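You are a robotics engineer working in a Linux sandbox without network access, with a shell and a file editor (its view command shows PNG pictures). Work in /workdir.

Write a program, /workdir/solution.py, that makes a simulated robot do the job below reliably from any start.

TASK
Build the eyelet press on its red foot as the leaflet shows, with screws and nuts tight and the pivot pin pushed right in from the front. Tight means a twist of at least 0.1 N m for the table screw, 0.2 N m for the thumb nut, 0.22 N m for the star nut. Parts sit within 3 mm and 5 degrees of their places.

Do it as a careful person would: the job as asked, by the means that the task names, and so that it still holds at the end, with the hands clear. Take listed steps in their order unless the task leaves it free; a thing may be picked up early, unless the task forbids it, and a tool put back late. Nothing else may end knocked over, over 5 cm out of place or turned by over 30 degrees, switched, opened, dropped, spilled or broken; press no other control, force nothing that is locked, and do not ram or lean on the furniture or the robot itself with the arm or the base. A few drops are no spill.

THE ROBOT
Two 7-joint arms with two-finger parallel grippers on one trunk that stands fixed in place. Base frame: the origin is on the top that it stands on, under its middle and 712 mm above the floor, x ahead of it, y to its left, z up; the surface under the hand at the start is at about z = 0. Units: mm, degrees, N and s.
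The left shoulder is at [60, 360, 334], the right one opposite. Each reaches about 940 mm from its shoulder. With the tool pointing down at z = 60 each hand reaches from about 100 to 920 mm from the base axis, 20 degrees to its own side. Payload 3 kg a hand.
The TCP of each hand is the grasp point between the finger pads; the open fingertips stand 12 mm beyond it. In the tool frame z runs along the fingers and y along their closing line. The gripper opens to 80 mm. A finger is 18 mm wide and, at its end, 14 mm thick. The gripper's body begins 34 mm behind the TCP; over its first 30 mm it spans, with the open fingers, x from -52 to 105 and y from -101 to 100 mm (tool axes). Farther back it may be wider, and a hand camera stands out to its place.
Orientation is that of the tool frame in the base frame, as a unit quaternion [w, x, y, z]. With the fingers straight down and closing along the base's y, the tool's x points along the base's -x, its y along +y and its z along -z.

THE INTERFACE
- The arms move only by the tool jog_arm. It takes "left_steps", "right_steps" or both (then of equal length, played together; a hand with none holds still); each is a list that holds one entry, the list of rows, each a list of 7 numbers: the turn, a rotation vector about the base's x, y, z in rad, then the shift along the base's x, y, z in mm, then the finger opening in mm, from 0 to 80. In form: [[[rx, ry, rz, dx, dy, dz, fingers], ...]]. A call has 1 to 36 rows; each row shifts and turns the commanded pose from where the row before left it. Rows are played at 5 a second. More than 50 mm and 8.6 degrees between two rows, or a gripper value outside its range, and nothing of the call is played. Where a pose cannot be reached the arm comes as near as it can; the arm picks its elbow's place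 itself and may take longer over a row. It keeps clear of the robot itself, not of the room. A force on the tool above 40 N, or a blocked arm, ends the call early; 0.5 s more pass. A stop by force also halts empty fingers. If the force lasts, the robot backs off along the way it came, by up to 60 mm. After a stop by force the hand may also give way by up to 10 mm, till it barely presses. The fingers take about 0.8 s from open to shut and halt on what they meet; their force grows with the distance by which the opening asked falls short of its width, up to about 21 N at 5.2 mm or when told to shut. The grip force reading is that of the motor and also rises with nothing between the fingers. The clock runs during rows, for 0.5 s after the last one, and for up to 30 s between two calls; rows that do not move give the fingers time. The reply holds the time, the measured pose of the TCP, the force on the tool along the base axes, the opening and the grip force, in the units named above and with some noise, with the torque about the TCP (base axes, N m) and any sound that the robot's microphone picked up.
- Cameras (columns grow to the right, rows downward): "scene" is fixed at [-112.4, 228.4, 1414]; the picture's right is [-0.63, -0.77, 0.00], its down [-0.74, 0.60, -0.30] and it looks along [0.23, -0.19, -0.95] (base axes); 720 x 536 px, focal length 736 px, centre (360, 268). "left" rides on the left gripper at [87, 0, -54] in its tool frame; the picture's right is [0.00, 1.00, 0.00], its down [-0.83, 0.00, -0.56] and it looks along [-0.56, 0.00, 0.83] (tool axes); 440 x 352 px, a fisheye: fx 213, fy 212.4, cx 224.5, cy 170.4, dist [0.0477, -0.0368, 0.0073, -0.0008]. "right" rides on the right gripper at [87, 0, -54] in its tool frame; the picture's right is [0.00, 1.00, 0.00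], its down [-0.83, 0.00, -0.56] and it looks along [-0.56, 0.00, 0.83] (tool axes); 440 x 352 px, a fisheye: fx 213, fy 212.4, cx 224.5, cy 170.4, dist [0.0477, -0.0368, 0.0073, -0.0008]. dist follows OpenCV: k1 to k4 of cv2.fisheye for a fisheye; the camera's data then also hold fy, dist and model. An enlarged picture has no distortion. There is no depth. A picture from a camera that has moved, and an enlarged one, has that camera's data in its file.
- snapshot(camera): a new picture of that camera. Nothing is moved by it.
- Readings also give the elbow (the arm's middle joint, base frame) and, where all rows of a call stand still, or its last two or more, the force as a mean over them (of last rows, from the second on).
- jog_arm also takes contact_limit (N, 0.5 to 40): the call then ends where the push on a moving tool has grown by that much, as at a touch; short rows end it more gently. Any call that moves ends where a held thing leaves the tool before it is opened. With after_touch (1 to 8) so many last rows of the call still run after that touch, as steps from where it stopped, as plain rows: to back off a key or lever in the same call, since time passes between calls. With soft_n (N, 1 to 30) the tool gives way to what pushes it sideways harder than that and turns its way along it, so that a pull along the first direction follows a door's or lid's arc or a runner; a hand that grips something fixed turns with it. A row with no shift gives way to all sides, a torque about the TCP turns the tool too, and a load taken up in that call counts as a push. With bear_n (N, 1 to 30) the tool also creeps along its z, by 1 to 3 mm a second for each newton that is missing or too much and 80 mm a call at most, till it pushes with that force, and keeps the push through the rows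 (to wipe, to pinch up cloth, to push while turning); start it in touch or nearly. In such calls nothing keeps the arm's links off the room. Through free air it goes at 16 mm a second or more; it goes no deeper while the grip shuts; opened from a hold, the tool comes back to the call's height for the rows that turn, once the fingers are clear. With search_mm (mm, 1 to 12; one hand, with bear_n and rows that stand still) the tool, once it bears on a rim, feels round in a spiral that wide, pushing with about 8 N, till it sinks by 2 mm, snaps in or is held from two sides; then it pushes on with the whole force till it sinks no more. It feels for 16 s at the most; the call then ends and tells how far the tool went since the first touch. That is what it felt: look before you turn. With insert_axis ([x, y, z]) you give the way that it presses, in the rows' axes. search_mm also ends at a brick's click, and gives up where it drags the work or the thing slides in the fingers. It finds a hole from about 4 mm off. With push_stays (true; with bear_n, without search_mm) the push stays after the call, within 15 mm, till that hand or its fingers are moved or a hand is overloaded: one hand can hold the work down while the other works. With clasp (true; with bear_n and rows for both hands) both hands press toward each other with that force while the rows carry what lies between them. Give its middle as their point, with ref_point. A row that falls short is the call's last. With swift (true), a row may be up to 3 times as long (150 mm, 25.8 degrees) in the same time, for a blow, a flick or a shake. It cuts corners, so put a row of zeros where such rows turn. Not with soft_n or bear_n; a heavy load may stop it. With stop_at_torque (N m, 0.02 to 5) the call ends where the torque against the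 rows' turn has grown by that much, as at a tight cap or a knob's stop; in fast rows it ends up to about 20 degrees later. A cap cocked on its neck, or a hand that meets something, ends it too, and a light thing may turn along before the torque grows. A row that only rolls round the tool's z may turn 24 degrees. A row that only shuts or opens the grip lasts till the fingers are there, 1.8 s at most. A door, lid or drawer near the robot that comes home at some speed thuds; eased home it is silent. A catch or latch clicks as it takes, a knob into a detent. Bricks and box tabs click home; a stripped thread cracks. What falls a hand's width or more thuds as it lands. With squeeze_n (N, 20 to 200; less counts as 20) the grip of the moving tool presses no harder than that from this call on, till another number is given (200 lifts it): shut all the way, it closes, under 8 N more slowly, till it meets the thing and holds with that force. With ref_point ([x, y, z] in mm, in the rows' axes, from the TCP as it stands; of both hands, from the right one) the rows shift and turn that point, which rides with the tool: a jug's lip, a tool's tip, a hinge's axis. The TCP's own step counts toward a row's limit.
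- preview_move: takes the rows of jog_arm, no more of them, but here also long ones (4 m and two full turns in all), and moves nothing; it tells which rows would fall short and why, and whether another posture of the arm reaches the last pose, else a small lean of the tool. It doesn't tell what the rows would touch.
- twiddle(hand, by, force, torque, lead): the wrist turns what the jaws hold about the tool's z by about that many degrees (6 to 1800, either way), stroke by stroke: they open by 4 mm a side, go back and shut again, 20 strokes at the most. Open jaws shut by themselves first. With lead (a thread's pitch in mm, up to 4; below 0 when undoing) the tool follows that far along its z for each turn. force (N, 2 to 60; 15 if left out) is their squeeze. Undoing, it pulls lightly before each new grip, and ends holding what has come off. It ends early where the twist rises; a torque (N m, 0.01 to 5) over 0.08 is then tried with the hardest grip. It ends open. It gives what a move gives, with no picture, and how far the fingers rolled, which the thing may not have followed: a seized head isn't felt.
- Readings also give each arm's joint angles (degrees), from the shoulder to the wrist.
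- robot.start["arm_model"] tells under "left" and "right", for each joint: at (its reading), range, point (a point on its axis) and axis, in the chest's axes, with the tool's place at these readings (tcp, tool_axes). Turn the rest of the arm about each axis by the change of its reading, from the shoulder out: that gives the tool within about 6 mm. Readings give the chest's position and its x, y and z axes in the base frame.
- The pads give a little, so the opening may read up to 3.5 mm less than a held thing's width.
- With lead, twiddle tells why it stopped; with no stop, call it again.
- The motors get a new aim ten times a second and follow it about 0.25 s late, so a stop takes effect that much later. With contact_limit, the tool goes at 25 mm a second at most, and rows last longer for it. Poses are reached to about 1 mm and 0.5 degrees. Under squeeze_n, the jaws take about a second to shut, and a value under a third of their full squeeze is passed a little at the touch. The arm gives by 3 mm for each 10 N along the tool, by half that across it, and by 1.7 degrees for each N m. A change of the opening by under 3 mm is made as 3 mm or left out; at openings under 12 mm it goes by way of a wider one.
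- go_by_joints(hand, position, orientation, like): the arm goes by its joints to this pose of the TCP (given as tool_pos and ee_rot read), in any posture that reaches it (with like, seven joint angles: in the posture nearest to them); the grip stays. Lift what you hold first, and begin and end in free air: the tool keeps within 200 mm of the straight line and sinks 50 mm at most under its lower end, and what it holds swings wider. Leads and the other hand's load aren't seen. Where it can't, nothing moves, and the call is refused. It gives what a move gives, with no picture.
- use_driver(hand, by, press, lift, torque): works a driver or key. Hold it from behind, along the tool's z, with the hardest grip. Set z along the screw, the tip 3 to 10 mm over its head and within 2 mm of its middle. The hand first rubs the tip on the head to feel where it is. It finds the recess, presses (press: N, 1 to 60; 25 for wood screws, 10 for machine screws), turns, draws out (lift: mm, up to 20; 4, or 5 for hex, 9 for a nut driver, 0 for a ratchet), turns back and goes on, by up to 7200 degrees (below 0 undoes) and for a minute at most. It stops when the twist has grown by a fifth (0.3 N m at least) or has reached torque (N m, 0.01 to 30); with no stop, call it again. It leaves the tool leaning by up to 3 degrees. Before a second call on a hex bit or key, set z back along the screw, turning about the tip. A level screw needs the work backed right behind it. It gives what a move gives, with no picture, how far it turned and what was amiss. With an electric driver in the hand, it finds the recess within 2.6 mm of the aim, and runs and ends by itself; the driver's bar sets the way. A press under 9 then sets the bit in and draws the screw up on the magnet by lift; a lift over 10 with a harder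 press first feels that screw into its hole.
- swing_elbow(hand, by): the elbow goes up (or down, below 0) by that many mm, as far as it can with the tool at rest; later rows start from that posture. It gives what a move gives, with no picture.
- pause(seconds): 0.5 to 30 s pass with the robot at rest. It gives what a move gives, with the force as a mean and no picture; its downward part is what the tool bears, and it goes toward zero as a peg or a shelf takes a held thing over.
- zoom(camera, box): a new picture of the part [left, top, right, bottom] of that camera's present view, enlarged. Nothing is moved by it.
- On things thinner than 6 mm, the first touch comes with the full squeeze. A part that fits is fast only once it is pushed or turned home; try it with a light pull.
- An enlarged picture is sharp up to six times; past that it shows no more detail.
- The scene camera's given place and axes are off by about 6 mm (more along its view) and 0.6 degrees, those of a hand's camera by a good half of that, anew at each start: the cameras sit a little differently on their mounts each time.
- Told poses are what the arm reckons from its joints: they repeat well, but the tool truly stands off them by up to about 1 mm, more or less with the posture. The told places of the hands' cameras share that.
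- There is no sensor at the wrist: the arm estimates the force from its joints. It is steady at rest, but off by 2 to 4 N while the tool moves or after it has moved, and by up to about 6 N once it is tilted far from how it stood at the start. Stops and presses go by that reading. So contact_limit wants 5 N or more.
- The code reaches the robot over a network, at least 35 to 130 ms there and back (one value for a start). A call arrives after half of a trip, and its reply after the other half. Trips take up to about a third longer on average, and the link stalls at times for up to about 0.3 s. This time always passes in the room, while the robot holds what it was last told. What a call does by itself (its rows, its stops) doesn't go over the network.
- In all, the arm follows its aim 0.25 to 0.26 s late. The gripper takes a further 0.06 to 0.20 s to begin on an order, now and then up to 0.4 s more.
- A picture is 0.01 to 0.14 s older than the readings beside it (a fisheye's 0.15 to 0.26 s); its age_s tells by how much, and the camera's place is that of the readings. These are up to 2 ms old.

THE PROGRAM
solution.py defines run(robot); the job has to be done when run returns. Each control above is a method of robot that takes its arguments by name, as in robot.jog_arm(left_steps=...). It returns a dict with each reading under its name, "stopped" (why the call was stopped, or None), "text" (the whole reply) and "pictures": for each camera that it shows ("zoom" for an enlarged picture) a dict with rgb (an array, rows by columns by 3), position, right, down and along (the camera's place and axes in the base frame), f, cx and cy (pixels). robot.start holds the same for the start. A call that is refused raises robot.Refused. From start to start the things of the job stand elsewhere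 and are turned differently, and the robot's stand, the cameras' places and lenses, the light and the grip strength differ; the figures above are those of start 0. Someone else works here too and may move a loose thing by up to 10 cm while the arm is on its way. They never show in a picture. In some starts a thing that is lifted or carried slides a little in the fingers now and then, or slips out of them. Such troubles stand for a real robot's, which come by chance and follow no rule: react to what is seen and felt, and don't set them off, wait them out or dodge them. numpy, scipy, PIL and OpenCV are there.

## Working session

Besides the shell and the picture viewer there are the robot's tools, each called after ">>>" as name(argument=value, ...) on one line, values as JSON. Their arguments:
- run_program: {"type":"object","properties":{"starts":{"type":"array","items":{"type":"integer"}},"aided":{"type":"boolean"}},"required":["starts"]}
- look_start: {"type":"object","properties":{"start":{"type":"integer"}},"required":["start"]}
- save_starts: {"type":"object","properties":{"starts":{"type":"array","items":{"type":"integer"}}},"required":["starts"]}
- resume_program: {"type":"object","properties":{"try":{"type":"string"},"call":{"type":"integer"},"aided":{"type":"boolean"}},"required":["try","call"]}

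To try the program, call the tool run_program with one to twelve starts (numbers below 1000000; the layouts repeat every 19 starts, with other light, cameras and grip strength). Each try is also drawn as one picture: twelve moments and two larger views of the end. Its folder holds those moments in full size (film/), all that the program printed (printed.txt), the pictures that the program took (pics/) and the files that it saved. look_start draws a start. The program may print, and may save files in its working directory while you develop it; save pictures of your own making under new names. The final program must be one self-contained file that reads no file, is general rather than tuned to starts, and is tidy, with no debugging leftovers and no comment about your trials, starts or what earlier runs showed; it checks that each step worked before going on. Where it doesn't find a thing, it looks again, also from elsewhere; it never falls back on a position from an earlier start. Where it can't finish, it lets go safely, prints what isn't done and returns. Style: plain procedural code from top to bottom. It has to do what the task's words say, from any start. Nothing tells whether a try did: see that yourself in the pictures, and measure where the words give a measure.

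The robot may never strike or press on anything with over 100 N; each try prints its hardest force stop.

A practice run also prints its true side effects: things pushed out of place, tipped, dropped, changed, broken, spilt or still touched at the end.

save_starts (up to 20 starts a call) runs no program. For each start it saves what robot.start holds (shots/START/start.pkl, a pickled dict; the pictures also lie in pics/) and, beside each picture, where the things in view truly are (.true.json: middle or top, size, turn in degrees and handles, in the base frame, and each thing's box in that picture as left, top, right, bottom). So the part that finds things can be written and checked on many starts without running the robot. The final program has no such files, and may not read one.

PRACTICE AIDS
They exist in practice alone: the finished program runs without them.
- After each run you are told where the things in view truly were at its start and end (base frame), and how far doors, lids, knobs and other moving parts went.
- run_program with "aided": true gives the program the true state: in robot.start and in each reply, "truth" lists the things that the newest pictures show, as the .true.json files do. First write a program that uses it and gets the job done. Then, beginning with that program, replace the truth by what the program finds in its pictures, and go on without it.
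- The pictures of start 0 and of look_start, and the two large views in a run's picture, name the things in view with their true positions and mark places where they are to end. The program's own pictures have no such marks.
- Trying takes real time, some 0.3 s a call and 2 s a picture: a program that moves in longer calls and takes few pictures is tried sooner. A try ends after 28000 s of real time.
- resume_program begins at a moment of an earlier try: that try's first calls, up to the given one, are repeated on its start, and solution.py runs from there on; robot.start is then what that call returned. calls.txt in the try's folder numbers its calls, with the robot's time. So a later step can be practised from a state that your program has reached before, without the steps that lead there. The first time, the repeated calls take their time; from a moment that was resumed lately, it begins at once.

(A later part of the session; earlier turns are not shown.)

```bash
cd /workdir && ls && wc -l dev/*.py && cat mk.sh && cat dev/job.py
```

```text
dev
dev_old10
dev_old2
dev_old3
dev_old4
dev_old5
dev_old6
dev_old7
dev_old8
dev_old9
f.sh
final_candidate1.py
g.sh
lg.sh
mk.sh
mont.py
pics
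res.sh
runs
shots
solution.py
start0
tmp
     2 dev/blob.py
    59 dev/body.py
    10 dev/data.py
    93 dev/debug.py
   121 dev/drive.py
    42 dev/drop.py
    28 dev/e1.py
    22 dev/e10.py
    34 dev/e11.py
    19 dev/e12.py
    31 dev/e13.py
    14 dev/e14.py
    25 dev/e15.py
    40 dev/e16.py
    16 dev/e17.py
    19 dev/e18.py
    27 dev/e19.py
    33 dev/e2.py
    31 dev/e20.py
    38 dev/e3.py
    29 dev/e4.py
    16 dev/e5.py
    13 dev/e6.py
    14 dev/e7.py
    16 dev/e8.py
    96 dev/e9.py
   144 dev/find.py
   112 dev/fit.py
    47 dev/geo.py
   231 dev/grasp.py
   313 dev/handle.py
    25 dev/head.py
    54 dev/io.py
   295 dev/job.py
    80 dev/kin.py
    89 dev/mod.py
    58 dev/off.py
    25 dev/offl.py
    15 dev/offsee.py
    82 dev/parts.py
   223 dev/plan.py
   120 dev/see.py
    10 dev/showshots.py
     1 dev/step.py
   244 dev/survey.py
     8 dev/t1.py
    10 dev/t2.py
    11 dev/watch.py
    75 dev/xlib.py
    44 dev/y.py
  3204 total
#!/bin/bash
# usage: mk.sh extra...   (modules appended after the final ones)
cd /workdir/dev
out=/workdir/solution.py; : > $out
first=1
for m in head geo kin mod parts fit see body io plan find survey grasp handle drive job "$@"; do
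  [ -f $m.py ] || continue
  [ $first = 1 ] || printf '\n\n' >> $out
  first=0; cat $m.py >> $out
done
[ $# = 0 ] && sed -i -E '/^ +(log|mark)\(/d' $out
python -c "exec(open('$out').read(),{'open':lambda *a:None})" && wc -l $out
# For each thread: its pitch, the degrees that a stroke may have, the height of the fingertips, and that of the part when it is down.
THREADS = dict(screw=(1., (240, 120, 70), 29, 10), thumb=(1., (70, 45), 40.5, 30), star=(1.25, (120, 70), 118, 110))
NUTS = ('thumb', 'star')
# A stroke on a nut ends at a twist (N m) that is lowered from the first figure to the second if the fingers slip before it.
NUT_TWIST, LEAST_NUT_TWIST = .55, .3
# A nut bears on its seat once the twists of its strokes add up to this.
TWISTS_IN_ALL = 1.2
# Parts that are let go this far above their seats.
RELEASE = dict(tube=16, thumb=6, star=7.8)
# How far before their seats parts may meet a second rim that has to be felt round.
RIMS = dict(tube=[81.7], arm=[21.7], ram=[53.5])
# Parts that sit loose in their seats till another one is in.
SECURED_BY = dict(table='screw2', spring='ram', lever='pin')
# How far the things that others sit on may seem off their noted poses: sideways, in height, in tilt and in yaw.
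GIVE = dict(foot=(1, .1, .01, .3), arm=(1, 1, .8, .8))
# Moves from the seat that the hand needs room for.
MOVES = dict(tube=[frame((0, 0, 13))], thumb=[frame((0, 0, 4.5))], star=[frame((0, 0, 3))], pin=[frame((0, -41, 0)), LEVEL])


def aim(hand, name, turn, way):
    """Lines the held part up just before its seat; gives the tool's pose with the part seated."""
    base, _, entry = SEATS[name]
    for _ in range(3):
        views = pictures(hand, seat_of(name)[:3, 3] - way * entry, 50) + check_hold(hand)
        see_hold(hand, views, (.7, .3, .1, .3, .3, .3))
        seen = settle(base, state['things'][base], views + regard(hand, base, state['things'][base]), GIVE[base])[0]
        target = seen @ SEATS[name][1] @ turn @ inv(state['held'][hand][1])
        ready = frame(-way * (entry + 4)) @ target
        done = alike(tool(hand), ready, 2.5, 1)
        line_up(hand, ready)
        if done:
            break
    return target


def wiggle(hand, way, radius):
    """Presses the held part along the way while it circles and turns to and fro a little."""
    angles = np.arange(12) * np.pi / 5
    path = radius * np.c_[np.outer(.013 * np.sin(2 * angles), way), spin(unit(np.cross(way, (1, 2, 3))), way, angles)]
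    jog(hand, [STILL] * 3 + list(np.diff([STILL, *path, STILL], axis=0)), bear_n=10, insert_axis=way.tolist())


def push_home(hand, name, target, way):
    """Moves the part along the way till the tool is at the target; on a rim it feels for the opening. Tells if it got there."""
    def left():
        return (target - tool(hand))[:3, 3] @ way
    release, rims, radii = RELEASE.get(name, 0), [SEATS[name][2], *RIMS.get(name, [])], [2., 1.4, .7]
    while True:
        advance(hand, way, max(0, left() - release + (0 if name == 'tube' else 3)))
        if left() < release + 2 or not radii or slipped_out(hand):
            return left() < release + 2 and not slipped_out(hand)
        log('   stuck, left %.1f' % left())
        met = [rim for rim in rims if -2.5 < left() - rim < 3.5]
        if met:
            rims.remove(met[0])
            jog(hand, [STILL] * 5, bear_n=10, search_mm=4, insert_axis=way.tolist())
        else:
            wiggle(hand, way, radii.pop())
        log('   pushed, left %.1f' % left())


def stroke(hand, start, degrees, opening, **options):
    """Grips, turns (slowly, if up to a torque), opens and goes back. Gives the degrees turned and the twist that was felt."""
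    count = int(np.ceil(degrees / (3.5 if options else 20)))
    line_up(hand, start, .7, .01)
    jog(hand, [[*STILL, 0]])
    stopped = jog(hand, [[0, 0, -np.radians(degrees) / count, 0, 0, 0]] * count, **options)
    turned, twist = (yaw_of(start @ FLIP) - yaw_of(tool(hand) @ FLIP) + 60) % 360 - 60, read(hand, 'ft_torque')[2]
    jog(hand, [[*STILL, opening], STILL, STILL])
    twist = options['stop_at_torque'] if options and 'torque' in (stopped or '') else twist - read(hand, 'ft_torque')[2]
    log('   stroke %.0f %.2f' % (turned, twist))
    count = int(np.ceil(max(turned, 1) / 20))
    jog(hand, [[0, 0, np.radians(turned) / count, 0, 0, 0]] * count + [STILL])
    return turned, twist


def height_over(hand, name, seat, guess):
    """How far above its seat the camera sees a part, or the guess if it doesn't see it well."""
    pose = raised(seat, guess)
    pose, score, _ = settle(name, pose, regard(hand, name, pose), (.5, .5, 3, .01, .01, 30 * (name == 'star') + .01), about=pose)
    return (pose - seat)[2, 3] if score > .25 else guess


def come_to_turn(name, seat):
    """Takes a hand down round a screw or nut, to where its strokes begin; gives the plan and the seat as that hand sees it."""
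    _, strokes, tips, down = THREADS[kind(name)]
    grip, width = frame((0, 0, tips + 12 - down)) @ FLIP, GRIPS[kind(name)][-1][3]
    places = [(0, seat @ frame(yaw=yaw)) for yaw in range(0, 360, 5)]

    def plan_for(things, limit=45.):
        best = None
        for (more, degrees), hand in product(zip((0, 10, 20), strokes), HANDS):
            moves = [frame(yaw=-turn) for turn in np.linspace(0, degrees, 2 + degrees // 20)]
            plan = reach(hand, name, places, grip, width - 3, scenes_for(hand, without(things, name)), moves, limit=limit - more)
            if plan:
                best, limit = dict(plan, degrees=degrees), plan['cost'] + more
        return best
    plan = plan_for(state['things'])
    for _ in range(2):
        plan = plan or make_room(name, [], 55, plan_for) and plan_for(state['things'])
    plan = plan or plan_for(state['things'], np.inf)
    if not plan:
        raise Trouble(f'no way to turn the {name}')
    log(short(plan), plan['degrees'])
    hand = plan['hand']
    set_fingers(hand, plan['width'] + PLAY)
    go_to_top(plan)
    go_in(plan, plan['bend'])
    shift = seen_shift(hand, 'foot', seat[:3, 3])
    start = shift @ plan['place'] @ grip
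    line_up(hand, raised(start, 18), .4)
    if advance(hand, -UP, 18 if name in NUTS else 22, 6, 1):
        start = raised(start, (tool(hand) - start)[2, 3] + 1.5)
    if abs(start[2, 3] - tips - 12) > 3.5:
        raise Trouble(f'the fingers met something at the {name}')
    return dict(plan, start=start), shift @ seat


def run_down(name):
    """Turns a part down its thread with the fingers, stroke by stroke: a screw till it is down, a nut till it is tight."""
    pitch, _, _, down = THREADS[kind(name)]
    home = raised(seat_of(name), down - SEATS[name][1][2, 3])
    plan, seat = come_to_turn(name, home)
    hand, opening, count, done = plan['hand'], plan['width'] + PLAY, 0, False
    limit, twists, reached = NUT_TWIST, 0, []
    due = seen = (state['things'][name] - home)[2, 3]
    while not done and due > -7:
        count += 1
        start = raised(plan['start'], 0 if name in NUTS else max(0, min(due, seen) - 2))
        if name in NUTS and min(due, seen + .5) < .7:
            # The strokes differ in length, so that they don't all end between two ribs.
            turned, twist = stroke(hand, start, min(plan['degrees'], 65) - 5 * (count % 6), opening, stop_at_torque=limit)
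            twists += twist
            if twist >= limit:
                reached.append(limit)
            elif twists > TWISTS_IN_ALL or due < -3:
                limit = max(limit - .02, LEAST_NUT_TWIST)
        else:
            turned, _ = stroke(hand, start, np.clip(max(due, seen - .7) * 360 / pitch, 45, plan['degrees']), opening)
        due, seen = np.array([due, seen]) - pitch * max(turned, 15) / 360
        if count % 4 == 0 or due < .1:
            seen = height_over(hand, name, seat, max(seen, 0))
        log('   height %.1f %.1f' % (due, seen))
        done = due < .1 and seen < 1.2 and (name not in NUTS or len(reached) >= 3)
        state['things'][name] = raised(home, 0 if done else max(due, seen, 0))
    withdraw(plan, name)
    if not done:
        raise Trouble(f'the {name} did not go down its thread or did not get tight')
    if reached:
        print(f'{name} nut: tightened with {reached[-1]:.2f} N m')


def rests_at(name):
    """The pose of a part that has just been put in."""
    return raised(seat_of(name), RELEASE[name] if name in NUTS else 0)


def seen_at(name, place, views):
    pose, score, sight = settle(name, place, views, (1.5, 2, 2, 2))
    return sight > .1 and score > (.32 if name == 'spring' else .25) and alike(pose, place, 6, 6)


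def check_seat(name, views):
    """Notes the part as built in if these views, or closer ones, show it in its place."""
    place = state['things'][name]
    if not (views and seen_at(name, place, views)):
        views = close_views(name, place)
        if not seen_at(name, place, views):
            forget(name)
            raise Trouble(f'the {name} is not in its seat')
    state['placed'].append(name)


def mount(name):
    """Fetches a part and puts it in its seat."""
    for _, place in equals(name, rests_at(name)):
        if name in state['things'] and alike(state['things'][name], place, 2.5, 9):
            state['things'][name] = place
            return check_seat(name, [])
    entry, moves = SEATS[name][2], MOVES.get(name, [LEVEL])
    way = seat_of(name)[:3, 1] if name == 'pin' else -UP
    rise, goals = 25 if name == 'pin' else max(25, entry + 6) - moves[0][2, 3], equals(name, seat_of(name))
    suits = upright if name in NUTS else firm
    if holder(name) and not suits(inv(state['held'][holder(name)][1])):
        raise NoWay(f'the {name} cannot be put in as it is held')
    hand = holder(name) or fetch(name, goals, moves, rise, suits)
    mark('held ' + name)
    plan = bring(hand, goals, moves, rise)
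    careful(hand, frame(-way * (entry + 5)) @ plan['place'] @ inv(state['held'][hand][1]), 2)
    turn = inv(seat_of(name)) @ plan['place']
    target = aim(hand, name, turn, way)
    if not push_home(hand, name, target, way):
        glide(hand, frame(-way * (entry + 5 + (tool(hand) - target)[:3, 3] @ way)) @ tool(hand), 5, contact_limit=25)
        raise Trouble(f'the {name} did not go home')
    if name == 'pin':
        advance(hand, way, 5, 16)
    log('left', (target - tool(hand))[:3, 3] @ way)
    let_go(hand)
    state['things'][name] = rests_at(name) @ turn
    check_seat(name, withdraw(plan, name))


def clear_ground(name):
    """Moves the parts away that would be hard to take once this one is built in."""
    later = list(SEATS)[list(SEATS).index(name) + 1:]
    for other in later:
        future = {**state['things'], name: seat_of(name)}
        if other in future and not in_holder(other):
            near = cKDTree(points_of({name: future[name]})[:, :2]).query(future[other][:2, 3])[0] < 150
            if near and not plan_aside(other, future, 30):
                set_aside(other, 55)


STEPS = [(take_stock, 'parts'), (mount, 'table'), (mount, 'screw1'), (mount, 'screw2'), (run_down, 'screw2'), (run_down, 'screw1'),
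         (drive, 'screw1'), (drive, 'screw2'), (put_back, 'driver'), (mount, 'anvil'), (mount, 'guide'),
         (mount, 'thumb'), (run_down, 'thumb'), (mount, 'tube'), (clear_ground, 'arm'), (mount, 'arm'), (mount, 'spring'), (mount, 'collar'),
         (mount, 'ram'), (mount, 'star'), (run_down, 'star'), (mount, 'lever'), (mount, 'pin')]


def back_off(hand):
    """Takes the hand back into free air the way it came, and notes if a thing has slipped out of it."""
    plan = state['plans'].pop(hand, None)
    if slipped_out(hand):
        name, hold = state['held'].pop(hand)
        state['trail'][name].insert(0, frame(ball_of(name, tool(hand) @ hold)[:3] * [1, 1, 0]) @ grounded(name, LEVEL))
        state['tried'] = None
    if plan:
        if tool(hand)[2, 3] < plan['bend'][2, 3]:
            glide(hand, raised(tool(hand), (plan['bend'] - tool(hand))[2, 3]), 5, contact_limit=20)
        for pose in [*plan['corners'], plan['top']]:
            if pose[2, 3] > tool(hand)[2, 3] - 10:
                glide(hand, frame((pose - tool(hand))[:3, 3]) @ tool(hand), 5, 2, contact_limit=20)
    if hand not in state['held']:
        set_fingers(hand, max(state['opening'][hand], 30.))


def empty_hands():
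    for hand, (name, _) in list(state['held'].items()):
        if name == 'driver':
            put_back(name)
        else:
            put_aside(hand)


def recover(trouble, tries):
    """After a step that went wrong: hands clear, a thing that is still held put down if need be, and a new look round."""
    for hand in HANDS:
        back_off(hand)
    if isinstance(trouble, Blocked) and state['tried']:
        state['failed'].append(state['tried'])
    state['tried'] = None
    for part, securing in SECURED_BY.items():
        if part in state['placed'] and securing not in state['placed']:
            state['placed'].remove(part)
            state['done'].remove(STEPS.index((mount, part)))
    if tries % 2 == 0 or isinstance(trouble, NoWay):
        empty_hands()
    if state['done'] and not state['held']:
        refresh()


def steps_left():
    return [index for index in range(len(STEPS)) if index not in state['done']]


def work():
    """Takes the steps in their order; one that goes wrong is tried again, but not for ever."""
    tries, trouble, index = [0] * len(STEPS), None, 0
    while steps_left() and max(tries) < 9:
        try:
            if trouble:
                recover(trouble, tries[index])
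            trouble, index = None, steps_left()[0]
            action, name = STEPS[index]
            action(name)
            state['done'].add(index)
            mark(action.__name__ + ' ' + name)
        except (Trouble, state['robot'].Refused) as caught:
            trouble = caught
            tries[index] += 1
            print(f'{STEPS[index][1]}: {trouble}')
            log('TROUBLE', STEPS[index][0].__name__, STEPS[index][1], trouble)
            mark('trouble')


def run(robot):
    begin(robot)
    work()
    for action, *hand in [(back_off, 'left'), (back_off, 'right'), (empty_hands,), (park, 'left'), (park, 'right')]:
        try:
            action(*hand)
        except (Trouble, robot.Refused) as trouble:
            print(f'while clearing up: {trouble}')
    for index in steps_left():
        print('not done:', STEPS[index][0].__name__.replace('_', ' '), STEPS[index][1])
```

```bash
cd /workdir && cat dev/handle.py
```

```text
BACKED_OFF = frame((0, 0, -90))


def confirm(name, views, spread=(3, .2, .01, 2)):
    """Sets a thing's pose by the views if they bear it out. Gives None if it isn't in sight."""
    if not views:
        return None
    pose, score, sight = settle(name, state['things'][name], views, spread)
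    if score > .25 and sight > .1:
        state['things'][name] = pose
        return True
    return False if sight > .3 else None


def seen_shift(hand, base, point):
    """How the hand's camera sees a standing thing shifted from its noted pose, near a point on it."""
    pose = state['things'][base]
    return settle(base, pose, pictures(hand, point, 50) + regard(hand, base, pose), (1, .1, .01, .3))[0] @ inv(pose)


def go_to_top(plan):
    hand, other = plan['hand'], OTHER[plan['hand']]
    state['tried'] = hand, plan['place'] @ plan['grip']
    if np.abs(plan['wait'] - read(other, 'joint angles')).max() > 10:
        try:
            travel(other, plan['wait'])
        except Trouble:
            park(hand)
            travel(other, plan['wait'])
    travel(hand, plan['joints'])
    state['plans'][hand] = plan
    careful(hand, plan['top'], 2)


def careful(hand, target, rest=0, limit=10):
    """Moves the tool along a straight line on which it should meet nothing."""
    for _ in range(2):
        stopped = glide(hand, target, 5, rest, contact_limit=limit)
        if stopped:
            raise Blocked(f'the {hand} hand was stopped: {stopped}')
        if alike(tool(hand), target, 4, 3):
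            return
    raise Blocked(f'the {hand} hand fell short')


def go_in(plan, bend):
    for pose in [*plan['corners'], bend]:
        careful(plan['hand'], pose, 2)


def go_out(plan):
    for pose in [*plan['corners'], plan['top']]:
        careful(plan['hand'], pose, 2, 15)


def advance(hand, way, distance, limit=7, step=2):
    """Moves the tool along a direction till it touches, by that distance at the most."""
    count = int(np.ceil(max(distance, 1) / step))
    return jog(hand, [[0, 0, 0, *way * distance / count]] * count + [STILL], contact_limit=limit)


def holder(name):
    return next((hand for hand, (held, _) in state['held'].items() if held == name), None)


def fit_hold(hand, views, spread):
    """How the thing sits in the fingers, as the views show it, and the score. The spread's z is the way down."""
    name, hold = state['held'][hand]
    pose = tool(hand)
    plumb = pose @ frame(tilt=np.degrees(np.arctan2(-pose[2, 0], -pose[2, 2])))
    seen, score, sight = settle(name, pose @ hold, views, spread, about=plumb)
    return inv(pose) @ seen, score * (sight > .15)


def see_hold(hand, views, spread=(1, .4, .1, .3, .5, .5)):
    state['held'][hand] = state['held'][hand][0], fit_hold(hand, views, spread)[0]


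def slipped_out(hand):
    return hand in state['held'] and abs(read(hand, 'width') - state['width'][hand]) > 5


def check_hold(hand, more=()):
    """Makes sure that the thing is still held, and sees whether it has slid."""
    name, hold = state['held'][hand]
    if slipped_out(hand):
        raise Trouble(f'the {name} has left the fingers')
    views = regard(hand, name, tool(hand) @ hold) + list(more)
    slid, score = fit_hold(hand, views, (.7, .3, 6, .3, 2.5, .3))
    lead = .06 if alike(slid, hold, 3, 181) else .03
    if not alike(slid, hold, 1.2, 2) and score > fit_hold(hand, views, (.5, .3, .2, .3, .5, .3))[1] + lead:
        log('SLID', name, pp(slid @ inv(hold)))
        state['held'][hand] = name, slid
    return views


def meeting(name, grips):
    """A pose in the air at which both hands can have these grips on the thing, and their postures just before it."""
    around, (left, right), options = surroundings(state['things'], np.zeros((0, 4)), 100.), map(grips.get, HANDS), []
    across, squared = unit((right - left)[:3, 2]), np.eye(4)
    ahead = unit(np.cross(across, .01 * left[:3, 0] - (left + right)[:3, 2]))
    squared[:3, :3] = ahead, across, np.cross(ahead, across)
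    for y, tilt, z, x, yaw, roll in product((0, -120, 120), (0, 40, -40, 90, -90), (330, 420, 250), (400, 330, 260), (0, 25, -25), (0, 20, -20)):
        pose = frame((x, y, z), yaw, 0, roll) @ frame(tilt=tilt) @ squared @ frame((left + right)[:3, 3] / -2)
        ways = {hand: pose @ grip @ np.array([BACKED_OFF, LEVEL]) for hand, grip in grips.items()}
        balls = {hand: np.concatenate(carry_balls(way, np.r_[hand_balls(60), [[0, 0, -200, 70]]])) for hand, way in ways.items()}
        every = np.concatenate([load_balls(name, pose), *balls.values()])
        if min(room_gaps(every, around), ball_gaps(every, STAND)) > 30:
            costs, postures = zip(*[posture_for(hand, ways[hand], dict(around, others=np.r_[around['others'], balls[OTHER[hand]]]))
                                    for hand in HANDS])
            options.append((sum(costs), pose, dict(zip(HANDS, postures))))
            if min(map(first, options)) < len(options) / 6:
                break
    cost, pose, postures = min(options, key=first, default=(np.inf, None, None))
    if cost == np.inf:
        raise Trouble(f'no room to pass the {name} from hand to hand')
    log('meeting', cost, len(options), *postures.values())
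    return pose, postures


def hand_over(giver, grip, width):
    """Passes the held thing to the other hand, which takes it with the given grip."""
    taker, name, own = OTHER[giver], state['held'][giver][0], inv(state['held'][giver][1])
    pose, postures = meeting(name, {giver: own, taker: grip})
    set_fingers(taker, width + PLAY)
    park(taker)
    for hand in (giver, taker):
        travel(hand, postures[hand])
    careful(giver, pose @ own, 2)
    see_hold(giver, check_hold(giver, regard(taker, name, pose)), (1.5, .5, 1.5, 1, 2, 1))
    target = tool(giver) @ state['held'][giver][1] @ grip
    try:
        careful(taker, target @ frame((0, 0, -40)))
        line_up(taker, target @ frame((0, 0, -40)), .5)
        careful(taker, target, 2)
        set_fingers(taker, 0)
        if abs(read(taker, 'width') + 1 - width) > 5:
            raise Trouble(f'the second hand missed the {name}')
    except Trouble:
        set_fingers(taker, width + PLAY)
        careful(taker, target @ BACKED_OFF, 2)
        raise
    state['held'][taker], state['width'][taker] = (name, inv(grip)), float(read(taker, 'width'))
    del state['held'][giver]
    set_fingers(giver, state['width'][giver] + 1 + PLAY)
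    careful(giver, tool(giver) @ BACKED_OFF, 2, 15)
    see_hold(taker, check_hold(taker, regard(giver, name, pose)), (1, .5, 1, 1, 2, 1))
    park(giver)


def come_over(name, plan):
    """Takes the hand to just above the thing, looking at it on the way; gives how far it is from where it was noted."""
    hand, before = plan['hand'], state['things'][name]
    go_to_top(plan)
    views = regard(hand, name, before)
    verdicts = [confirm(name, views)]
    if False not in verdicts:
        go_in(plan, state['things'][name] @ inv(before) @ plan['bend'])
        close = regard(hand, name, state['things'][name])
        verdicts.append(confirm(name, close))
    if False in verdicts or True not in verdicts:
        doubt(name)
        raise Trouble(f'the {name} is not where it was')
    if name in LYING:
        confirm(name, views + close, (1.5, 2, 1, 1))
    shift = state['things'][name] @ inv(before)
    line_up(hand, shift @ plan['bend'], .6)
    return shift


def take(name, plan):
    """Picks the thing up and lifts it to where the arm can travel."""
    hand = plan['hand']
    set_fingers(hand, plan['width'] + PLAY)
    shift = come_over(name, plan)
    target = shift @ plan['place'] @ plan['grip']
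    advance(hand, -UP, tool(hand)[2, 3] - target[2, 3])
    if not alike(tool(hand), target, 2.5, 2):
        doubt(name)
        raise Blocked(f'the fingers met something at the {name}')
    set_fingers(hand, 0)
    if read(hand, 'width') < 2.5 or abs(read(hand, 'width') + 1 - plan['width']) > 3.5 and not plan['anyhow']:
        set_fingers(hand, plan['width'] + PLAY)
        doubt(name)
        raise Blocked(f'the fingers missed the {name}')
    off = inv(tool(hand)) @ target
    state['held'][hand] = name, frame(off[:3, 3] * [1, 0, 1], tilt=np.degrees(off[0, 2])) @ inv(plan['grip'])
    state['width'][hand] = float(read(hand, 'width'))
    state['homes'].setdefault(name, state['things'][name])
    forget(name)
    see_hold(hand, regard(hand, name, all_things()[name]))
    careful(hand, shift @ plan['bend'], limit=25)
    go_out(plan)
    if 'then' in plan:
        hand_over(hand, *plan['then'])


def bring(hand, goals, moves=(LEVEL,), rise=25.):
    """Carries the held thing to the given height over one of the goals; gives the plan."""
    name, hold = state['held'][hand]
    plan = reach(hand, name, goals, inv(hold), state['width'][hand], scenes_for(hand, state['things']), moves, rise, spare=2)
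    if not plan:
        raise NoWay(f'no way to set the {name} down as it is held')
    go_to_top(plan)
    check_hold(hand)
    go_in(plan, plan['bend'] @ hold @ inv(state['held'][hand][1]))
    return plan


def let_go(hand):
    name, hold = state['held'].pop(hand)
    state['things'][name] = tool(hand) @ hold
    set_fingers(hand, min(80., state['width'][hand] + 1 + PLAY))


def withdraw(plan, name):
    """Takes the open hand away and gives its pictures of the thing from the way."""
    hand = plan['hand']
    careful(hand, raised(tool(hand), plan['bend'][2, 3] - tool(hand)[2, 3]), 2, 15)
    views = regard(hand, name, state['things'][name])
    go_out(plan)
    return views + regard(hand, name, state['things'][name])


def set_down(hand, goals):
    """Stands the held thing on the top, at one of the goals."""
    plan, name = bring(hand, goals), state['held'][hand][0]
    advance(hand, -UP, (tool(hand) @ state['held'][hand][1] - plan['place'])[2, 3] + 3, 6)
    let_go(hand)
    state['things'][name][2, 3] = plan['place'][2, 3]
    if confirm(name, withdraw(plan, name), (3, .2, .01, 7)) is False:
        forget(name)
        raise Trouble(f'the {name} did not stay where it was put')


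def in_holder(name):
    """Whether the part still sits in its own holder in the tray."""
    return name in TRAY_PLACES and name not in state['trail']


def plan_aside(name, things, limit, serves=bool):
    """A way to lift the thing to a free place that serves, or None. One that has been lost may also be moved just as it lies."""
    for anyhow in () if in_holder(name) else (False, True)[:1 + (name in state['trail'])]:
        goals = free_places(name, things, anyhow)
        for _ in range(5):
            plan = plan_move(name, things, goals, limit=limit, anyhow=anyhow)
            if not plan:
                break
            if serves({**things, name: plan['goal']}):
                return plan
            goals = [row for row in goals if not any(alike(row[1], pose, 1, 1) for _, pose in equals(name, plan['goal']))] or goals
    return None


def put_aside(hand, wanted=()):
    """Sets the held thing down where it is wanted or else at any free place, upright if it can be."""
    name = state['held'][hand][0]
    set_down(hand, [*wanted, *[(cost + 30 + 15 * lying, place) for lying in (False, True)
                               for cost, place in free_places(name, state['things'], lying)]])


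def look_again(name):
    search(name, [])
    if name not in state['things']:
        raise Trouble(f'the {name} is not where it was left')


def set_aside(name, limit, serves=bool):
    """Gets the thing to where there is more room, if that can be done within the limit of cost."""
    plan = plan_aside(name, state['things'], limit, serves)
    if plan:
        take(name, plan)
        put_aside(holder(name), [(0, plan['goal'])])
        if plan['anyhow']:
            forget(name)
            look_again(name)
    return bool(plan)


def make_room(name, goals, limit, serves):
    """Sets aside a part that keeps the hands from this thing or from its goal, if there is one."""
    things = state['things']
    own = cKDTree(np.concatenate([points_of({name: pose}) for _, pose in [(0, things[name]), *goals[:1]]]))
    near = {other: own.query(points_of({other: pose}))[0].min() for other, pose in without(things, name, *state['placed']).items()
            if other in SEATS and not in_holder(other)}
    for count in (1, 2):
        for one, *more in combinations(sorted((other for other in near if near[other] < 120), key=near.get)[:4], count):
            def freed(layout):
                return serves(without(layout, *more))
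            if freed(without(things, one)) and set_aside(one, limit, freed):
                return True
    return False


def fetch(name, goals, moves=(LEVEL,), rise=25., suits=None):
    """Takes the thing so that it can be set down at one of the goals; gives the hand. Easy ways come first."""
    if name not in state['things']:
        raise Trouble(f'the {name} is not to be found')
    for limit in (36, 55, 100):
        def plan_for(things):
            return plan_move(name, things, goals, moves, rise, suits, limit)

        def any_plan_for(things):
            return plan_for(things) or plan_aside(name, things, limit, plan_for)
        for _ in range(4):
            plan = plan_for(state['things'])
            if plan:
                take(name, plan)
                return holder(name)
            if not (set_aside(name, limit, plan_for) or limit > 36 and make_room(name, goals, limit, any_plan_for)):
                break
    doubt(name)
    raise Trouble(f'no way to take the {name}')
```

```bash
cd /workdir && cat dev/head.py dev/geo.py dev/kin.py dev/body.py dev/io.py
```

```text
"""Builds the eyelet press on its foot, step by step as the leaflet shows. Units: mm, degrees, N."""
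from itertools import combinations, product

import cv2
import numpy as np
from scipy.optimize import least_squares
from scipy.sparse.csgraph import dijkstra
from scipy.spatial import cKDTree
from scipy.spatial.transform import Rotation

HANDS = ('left', 'right')
OTHER = {'left': 'right', 'right': 'left'}
state = {}


class Trouble(Exception):
    """A step did not work."""


class Blocked(Trouble):
    """An arm could not go the way that was planned."""


class NoWay(Trouble):
    """A thing cannot be set down where it is wanted with the grip that it is held in."""
AHEAD, LEFT, UP = np.eye(3)


def frame(at=(0, 0, 0), yaw=0., tilt=0., roll=0.):
    """A pose: turned about z by yaw, then about its own y by tilt and its own x by roll."""
    pose = np.eye(4)
    pose[:3, :3] = Rotation.from_euler('ZYX', [yaw, tilt, roll], degrees=True).as_matrix()
    pose[:3, 3] = at
    return pose


def nudge(step):
    """The pose that shifts by step[:3] (mm) and turns by the rotation vector step[3:] (degrees)."""
    pose = np.eye(4)
    pose[:3, :3] = cv2.Rodrigues(np.radians(np.array(step[3:], float)))[0]
    pose[:3, 3] = step[:3]
    return pose


def inv(pose):
    return np.linalg.inv(pose)


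def carry(pose, points):
    return np.asarray(points, float) @ pose[:3, :3].T + pose[:3, 3]


def yaw_of(pose):
    return np.degrees(np.arctan2(pose[1, 0], pose[0, 0]))


def raised(pose, height):
    return frame((0, 0, height)) @ pose


def difference(pose, target):
    """The turn (rad) and shift from one pose to another, as in a row."""
    return np.r_[Rotation.from_matrix(target[:3, :3] @ pose[:3, :3].T).as_rotvec(), target[:3, 3] - pose[:3, 3]]


def alike(pose, other, distance, angle):
    change = difference(pose, other)
    return np.linalg.norm(change[3:]) < distance and np.degrees(np.linalg.norm(change[:3])) < angle


def first(row):
    return row[0]
SHOULDER = {'left': np.array([60., 360., 334.]), 'right': np.array([60., -360., 334.])}
MIRROR = {'left': np.array([-1., 1, -1, 1, -1, 1, -1]), 'right': np.ones(7)}
JOINT_RANGE = np.array([[-164., 164], [-99, 99], [-164, 164], [6, 174], [-164, 164], [-33, 179], [-209, 119]])
UPPER, FORE, CRANK, WRIST, HAND = 316., 384., 82.5, 88., 207.


def dot(a, b):
    return (a * b).sum(-1)


def unit(v):
    return v / (np.linalg.norm(v, axis=-1, keepdims=True) + 1e-12)


def spin(v, axis, angle):
    """Turns vectors that stand square to the axis about it (rad)."""
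    return v * np.cos(angle)[..., None] + np.cross(axis, v) * np.sin(angle)[..., None]


def angle_about(axis, a, b):
    return np.arctan2(dot(axis, np.cross(a, b)), dot(a, b))


def forward(hand, joints):
    """Tool poses (n, 4, 4) and the arm's skeleton for rows of joint angles."""
    q = np.radians(np.atleast_2d(joints) * MIRROR[hand]).T
    up = np.tile([0., 0, 1], (q.shape[1], 1))
    axis2 = spin(np.tile([0., 1, 0], (q.shape[1], 1)), up, q[0])
    upper = spin(up, axis2, q[1])
    axis4 = spin(axis2, upper, q[2])
    fore = spin(upper, axis4, q[3])
    axis6 = spin(axis4, fore, q[4])
    z = spin(fore, axis6, q[5])
    back = np.cross(axis6, z)
    x = spin(back, z, q[6])
    top = SHOULDER[hand] + UPPER * upper
    elbow = top + CRANK * np.cross(axis4, upper)
    root = elbow - CRANK * np.cross(axis4, fore)
    wrist = root + FORE * fore
    knuckle = wrist - WRIST * back
    poses = np.tile(np.eye(4), (len(z), 1, 1))
    poses[:, :3] = np.stack([x, np.cross(z, x), z, knuckle + HAND * z], -1)
    return poses, dict(top=top, elbow=elbow, root=root, wrist=wrist, knuckle=knuckle,
                       axis2=axis2, axis4=axis4, axis6=axis6, upper=upper, fore=fore)


def inverse(hand, pose, last=np.arange(-207., 119, 4)):
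    """All elbow-up postures that reach the pose, one or two for each angle of the last joint."""
    z = np.tile(pose[:3, 2], (len(last), 1))
    back = spin(np.tile(pose[:3, 0], (len(last), 1)), z, -np.radians(last) * MIRROR[hand][6])
    axis6 = np.cross(z, back)
    reach = pose[:3, 3] - HAND * z + WRIST * back - SHOULDER[hand]
    d = np.linalg.norm(reach, axis=1)
    n = reach / d[:, None]
    a, b = np.hypot(UPPER, CRANK), np.hypot(FORE, CRANK)
    found = []
    with np.errstate(invalid='ignore', divide='ignore'):
        alpha = np.arccos((a * a + d * d - b * b) / (2 * a * d)) + np.arctan2(CRANK, UPPER)
        beta = np.arccos((b * b + d * d - a * a) / (2 * b * d)) + np.arctan2(CRANK, FORE)
        across = axis6 - n * dot(n, axis6)[:, None]
        swivel = np.arccos(dot(n, axis6) / np.tan(beta) / np.linalg.norm(across, axis=1))
        for side in (1, -1):
            out = spin(unit(across), n, side * swivel)
            upper = n * np.cos(alpha)[:, None] + out * np.sin(alpha)[:, None]
            fore = n * np.cos(beta)[:, None] - out * np.sin(beta)[:, None]
            axis4 = np.cross(out, n)
            for flip in (1, -1):
                q1 = np.arctan2(flip * upper[:, 1], flip * upper[:, 0])
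                axis2 = np.stack([-np.sin(q1), np.cos(q1), 0 * q1], -1)
                q6 = (angle_about(axis6, fore, z) + 1.) % (2 * np.pi) - 1.
                q = np.stack([q1, flip * np.arccos(upper[:, 2]), angle_about(upper, axis2, axis4), alpha + beta,
                              angle_about(fore, axis4, axis6), q6, q1], -1)
                q = np.degrees(q) * MIRROR[hand]
                q[:, 6] = last
                found.append(q[(joint_room(q) > 0) & (out[:, 2] > 0)])
    return np.concatenate(found)


def joint_room(q):
    return np.minimum(q - JOINT_RANGE[:, 0], JOINT_RANGE[:, 1] - q).min(-1)
def hand_boxes(opening):
    """The left half of a hand as boxes (low and high corners) in the tool frame: three of a finger, then the rest."""
    y = opening / 2
    return np.array([[[-10, y, -8], [10, y + 14, 12]], [[-10.5, y, -18], [10.5, y + 21, -8]],
                     [[-10.5, y, -34], [10.5, y + 27, -18]], [[-21, -102, -100], [21, 102, -33.3]],
                     [[-52, -17, -80], [-20, 17, -44]], [[20, -7, -100], [64, 7, -76]], [[64, -7, -95], [78, 7, -69]],
                     [[75, -15, -85], [94, 15, -47]], [[94, -15, -85], [101, 15, -52]], [[101, -15, -85], [107, 15, -57]],
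                     [[-44, -44, -160], [44, 44, -100]]])


def hand_points(opening):
    grid = np.mgrid[0:1:5j, 0:1:13j, 0:1:5j].reshape(3, -1).T
    points = np.concatenate([low + grid * (high - low) for low, high in hand_boxes(opening)])
    return np.r_[points, points * [1, -1, 1]]


def hand_balls(opening):
    y = opening / 2
    return np.array([*[[0, side * (y + 8), 2, 15] for side in (1, -1)], *[[0, side * (y + 13), -20, 20] for side in (1, -1)],
                     *[[0, place, height, 29] for place in (-82, -50, -17, 17, 50, 82) for height in (-53, -82)],
                     [-36, 0, -62, 28], [50, 0, -86, 20], [91, 0, -66, 28], [0, 0, -125, 52]])


def carry_balls(poses, balls):
    placed = np.tile(np.asarray(balls, float), (len(poses), 1, 1))
    placed[..., :3] = placed[..., :3] @ poses[:, :3, :3].transpose(0, 2, 1) + poses[:, None, :3, 3]
    return placed


def arm_balls(hand, joints):
    """Tool poses, and balls (x, y, z, radius) that cover the links from the shoulder to the wrist."""
    poses, s = forward(hand, joints)
    shoulder, z = SHOULDER[hand] + 0 * s['top'], poses[:, :3, 2]
    balls = [(shoulder + way * s['axis2'], 82) for way in (-68, 0, 68)]
    balls += [(shoulder + way * s['upper'], 64) for way in (70, 140, 210, 270)]
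    balls += [(s['elbow'] + way * s['axis4'], 64) for way in (-52, 0, 52)]
    balls += [(s['root'] + way * s['fore'] + aside * MIRROR[hand][0] * s['axis6'], radius) for way, aside, radius in
              ((60, 0, 64), (125, 5, 62), (190, 35, 56), (255, 66, 46), (320, 76, 46), (384, 76, 56), (384, 0, 58))]
    balls += [(s['knuckle'] + way * z, 54) for way in (-35, 10, 55)]
    return poses, np.stack([np.c_[centre, np.full(len(z), radius)] for centre, radius in balls], 1)


COLUMNS = np.array([[60 + x, side * 360, z, radius] for side in (1, -1) for x, z, radius in
                    ((0, 30, 80), (-70, 45, 94), (0, 110, 68), (0, 180, 66), (0, 250, 68))])
STAND = np.array([*[[19 - .222 * z, 0, z, 28] for z in range(130, 800, 30)], *[[-130, y, 860, 90] for y in (-50, 50)],
                  [0, 0, 8, 46], [0, 0, 55, 36], *[[x, 0, 100, 36] for x in (-100, -65, -30, 5)], *COLUMNS])
# The robot keeps itself out of a zone round each arm's column: balls that cover it, and its radius at some heights.
BERTHS = np.array([[65, side * 354, z, radius] for side in (1, -1) for z, radius in ((55, 99), (125, 99), (190, 86), (250, 88))])
BERTH_HEIGHTS, BERTH_RADII = (26, 32, 152, 158, 280), (82, 94, 94, 68, 90)


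def berth_gap(pose, opening):
    x, y, z = carry(pose, hand_points(opening)).T
    return (np.hypot(x - 65, np.abs(y) - 354) - np.interp(z, BERTH_HEIGHTS, BERTH_RADII)).min()


def robot_balls(hand, joints, carried, margin=0):
    poses, links = arm_balls(hand, joints)
    return np.r_[links[0] + [0, 0, 0, margin], carry_balls(poses, carried)[0]]
FLIP = np.diag([-1., 1, -1, 1])
STILL = [0.] * 6


def ask(control, **arguments):
    reply = getattr(state['robot'], control)(**arguments)
    state['reading'].update(reply)
    return reply


def read(hand, what):
    return np.array(state['reading'][f'{hand}_{what}'], float)


def tool(hand):
    pose = np.eye(4)
    pose[:3, :3] = Rotation.from_quat(np.roll(read(hand, 'ee_rot'), -1)).as_matrix()
    pose[:3, 3] = read(hand, 'tool_pos')
    return pose


def jog(hand, rows, **options):
    """Plays rows; those without an opening keep the last one. Gives the reason of a stop, if any."""
    full = []
    for row in rows:
        state['opening'][hand] = row[6] if len(row) > 6 else state['opening'][hand]
        full.append([float(value) for value in (*row[:6], state['opening'][hand])])
    for index in range(0, len(full), 36):
        stopped = ask('jog_arm', **{hand + '_steps': [full[index:index + 36]]}, **options)['stopped']
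        if stopped:
            return stopped
    return None


def glide(hand, target, step=25., rest=0, **options):
    """Moves the tool along a straight line."""
    change = difference(tool(hand), target)
    count = int(np.ceil(max(np.linalg.norm(change[3:]) / step, np.linalg.norm(change[:3]) / .12, 1)))
    return jog(hand, [change / count] * count + [STILL] * rest, **options)


def line_up(hand, target, within=.25, angle=.004):
    """Corrects the tool's pose in free air till it is at the target."""
    for _ in range(6):
        miss = difference(tool(hand), target)
        if np.linalg.norm(miss[3:] * [1, 1, .5]) < within and np.linalg.norm(miss[:3]) < angle:
            return
        if glide(hand, target, 4, rest=2, contact_limit=8):
            raise Trouble('the hand met something while lining up')


def set_fingers(hand, opening):
    if opening != state['opening'][hand]:
        jog(hand, [[*STILL, opening]] * 3)
```

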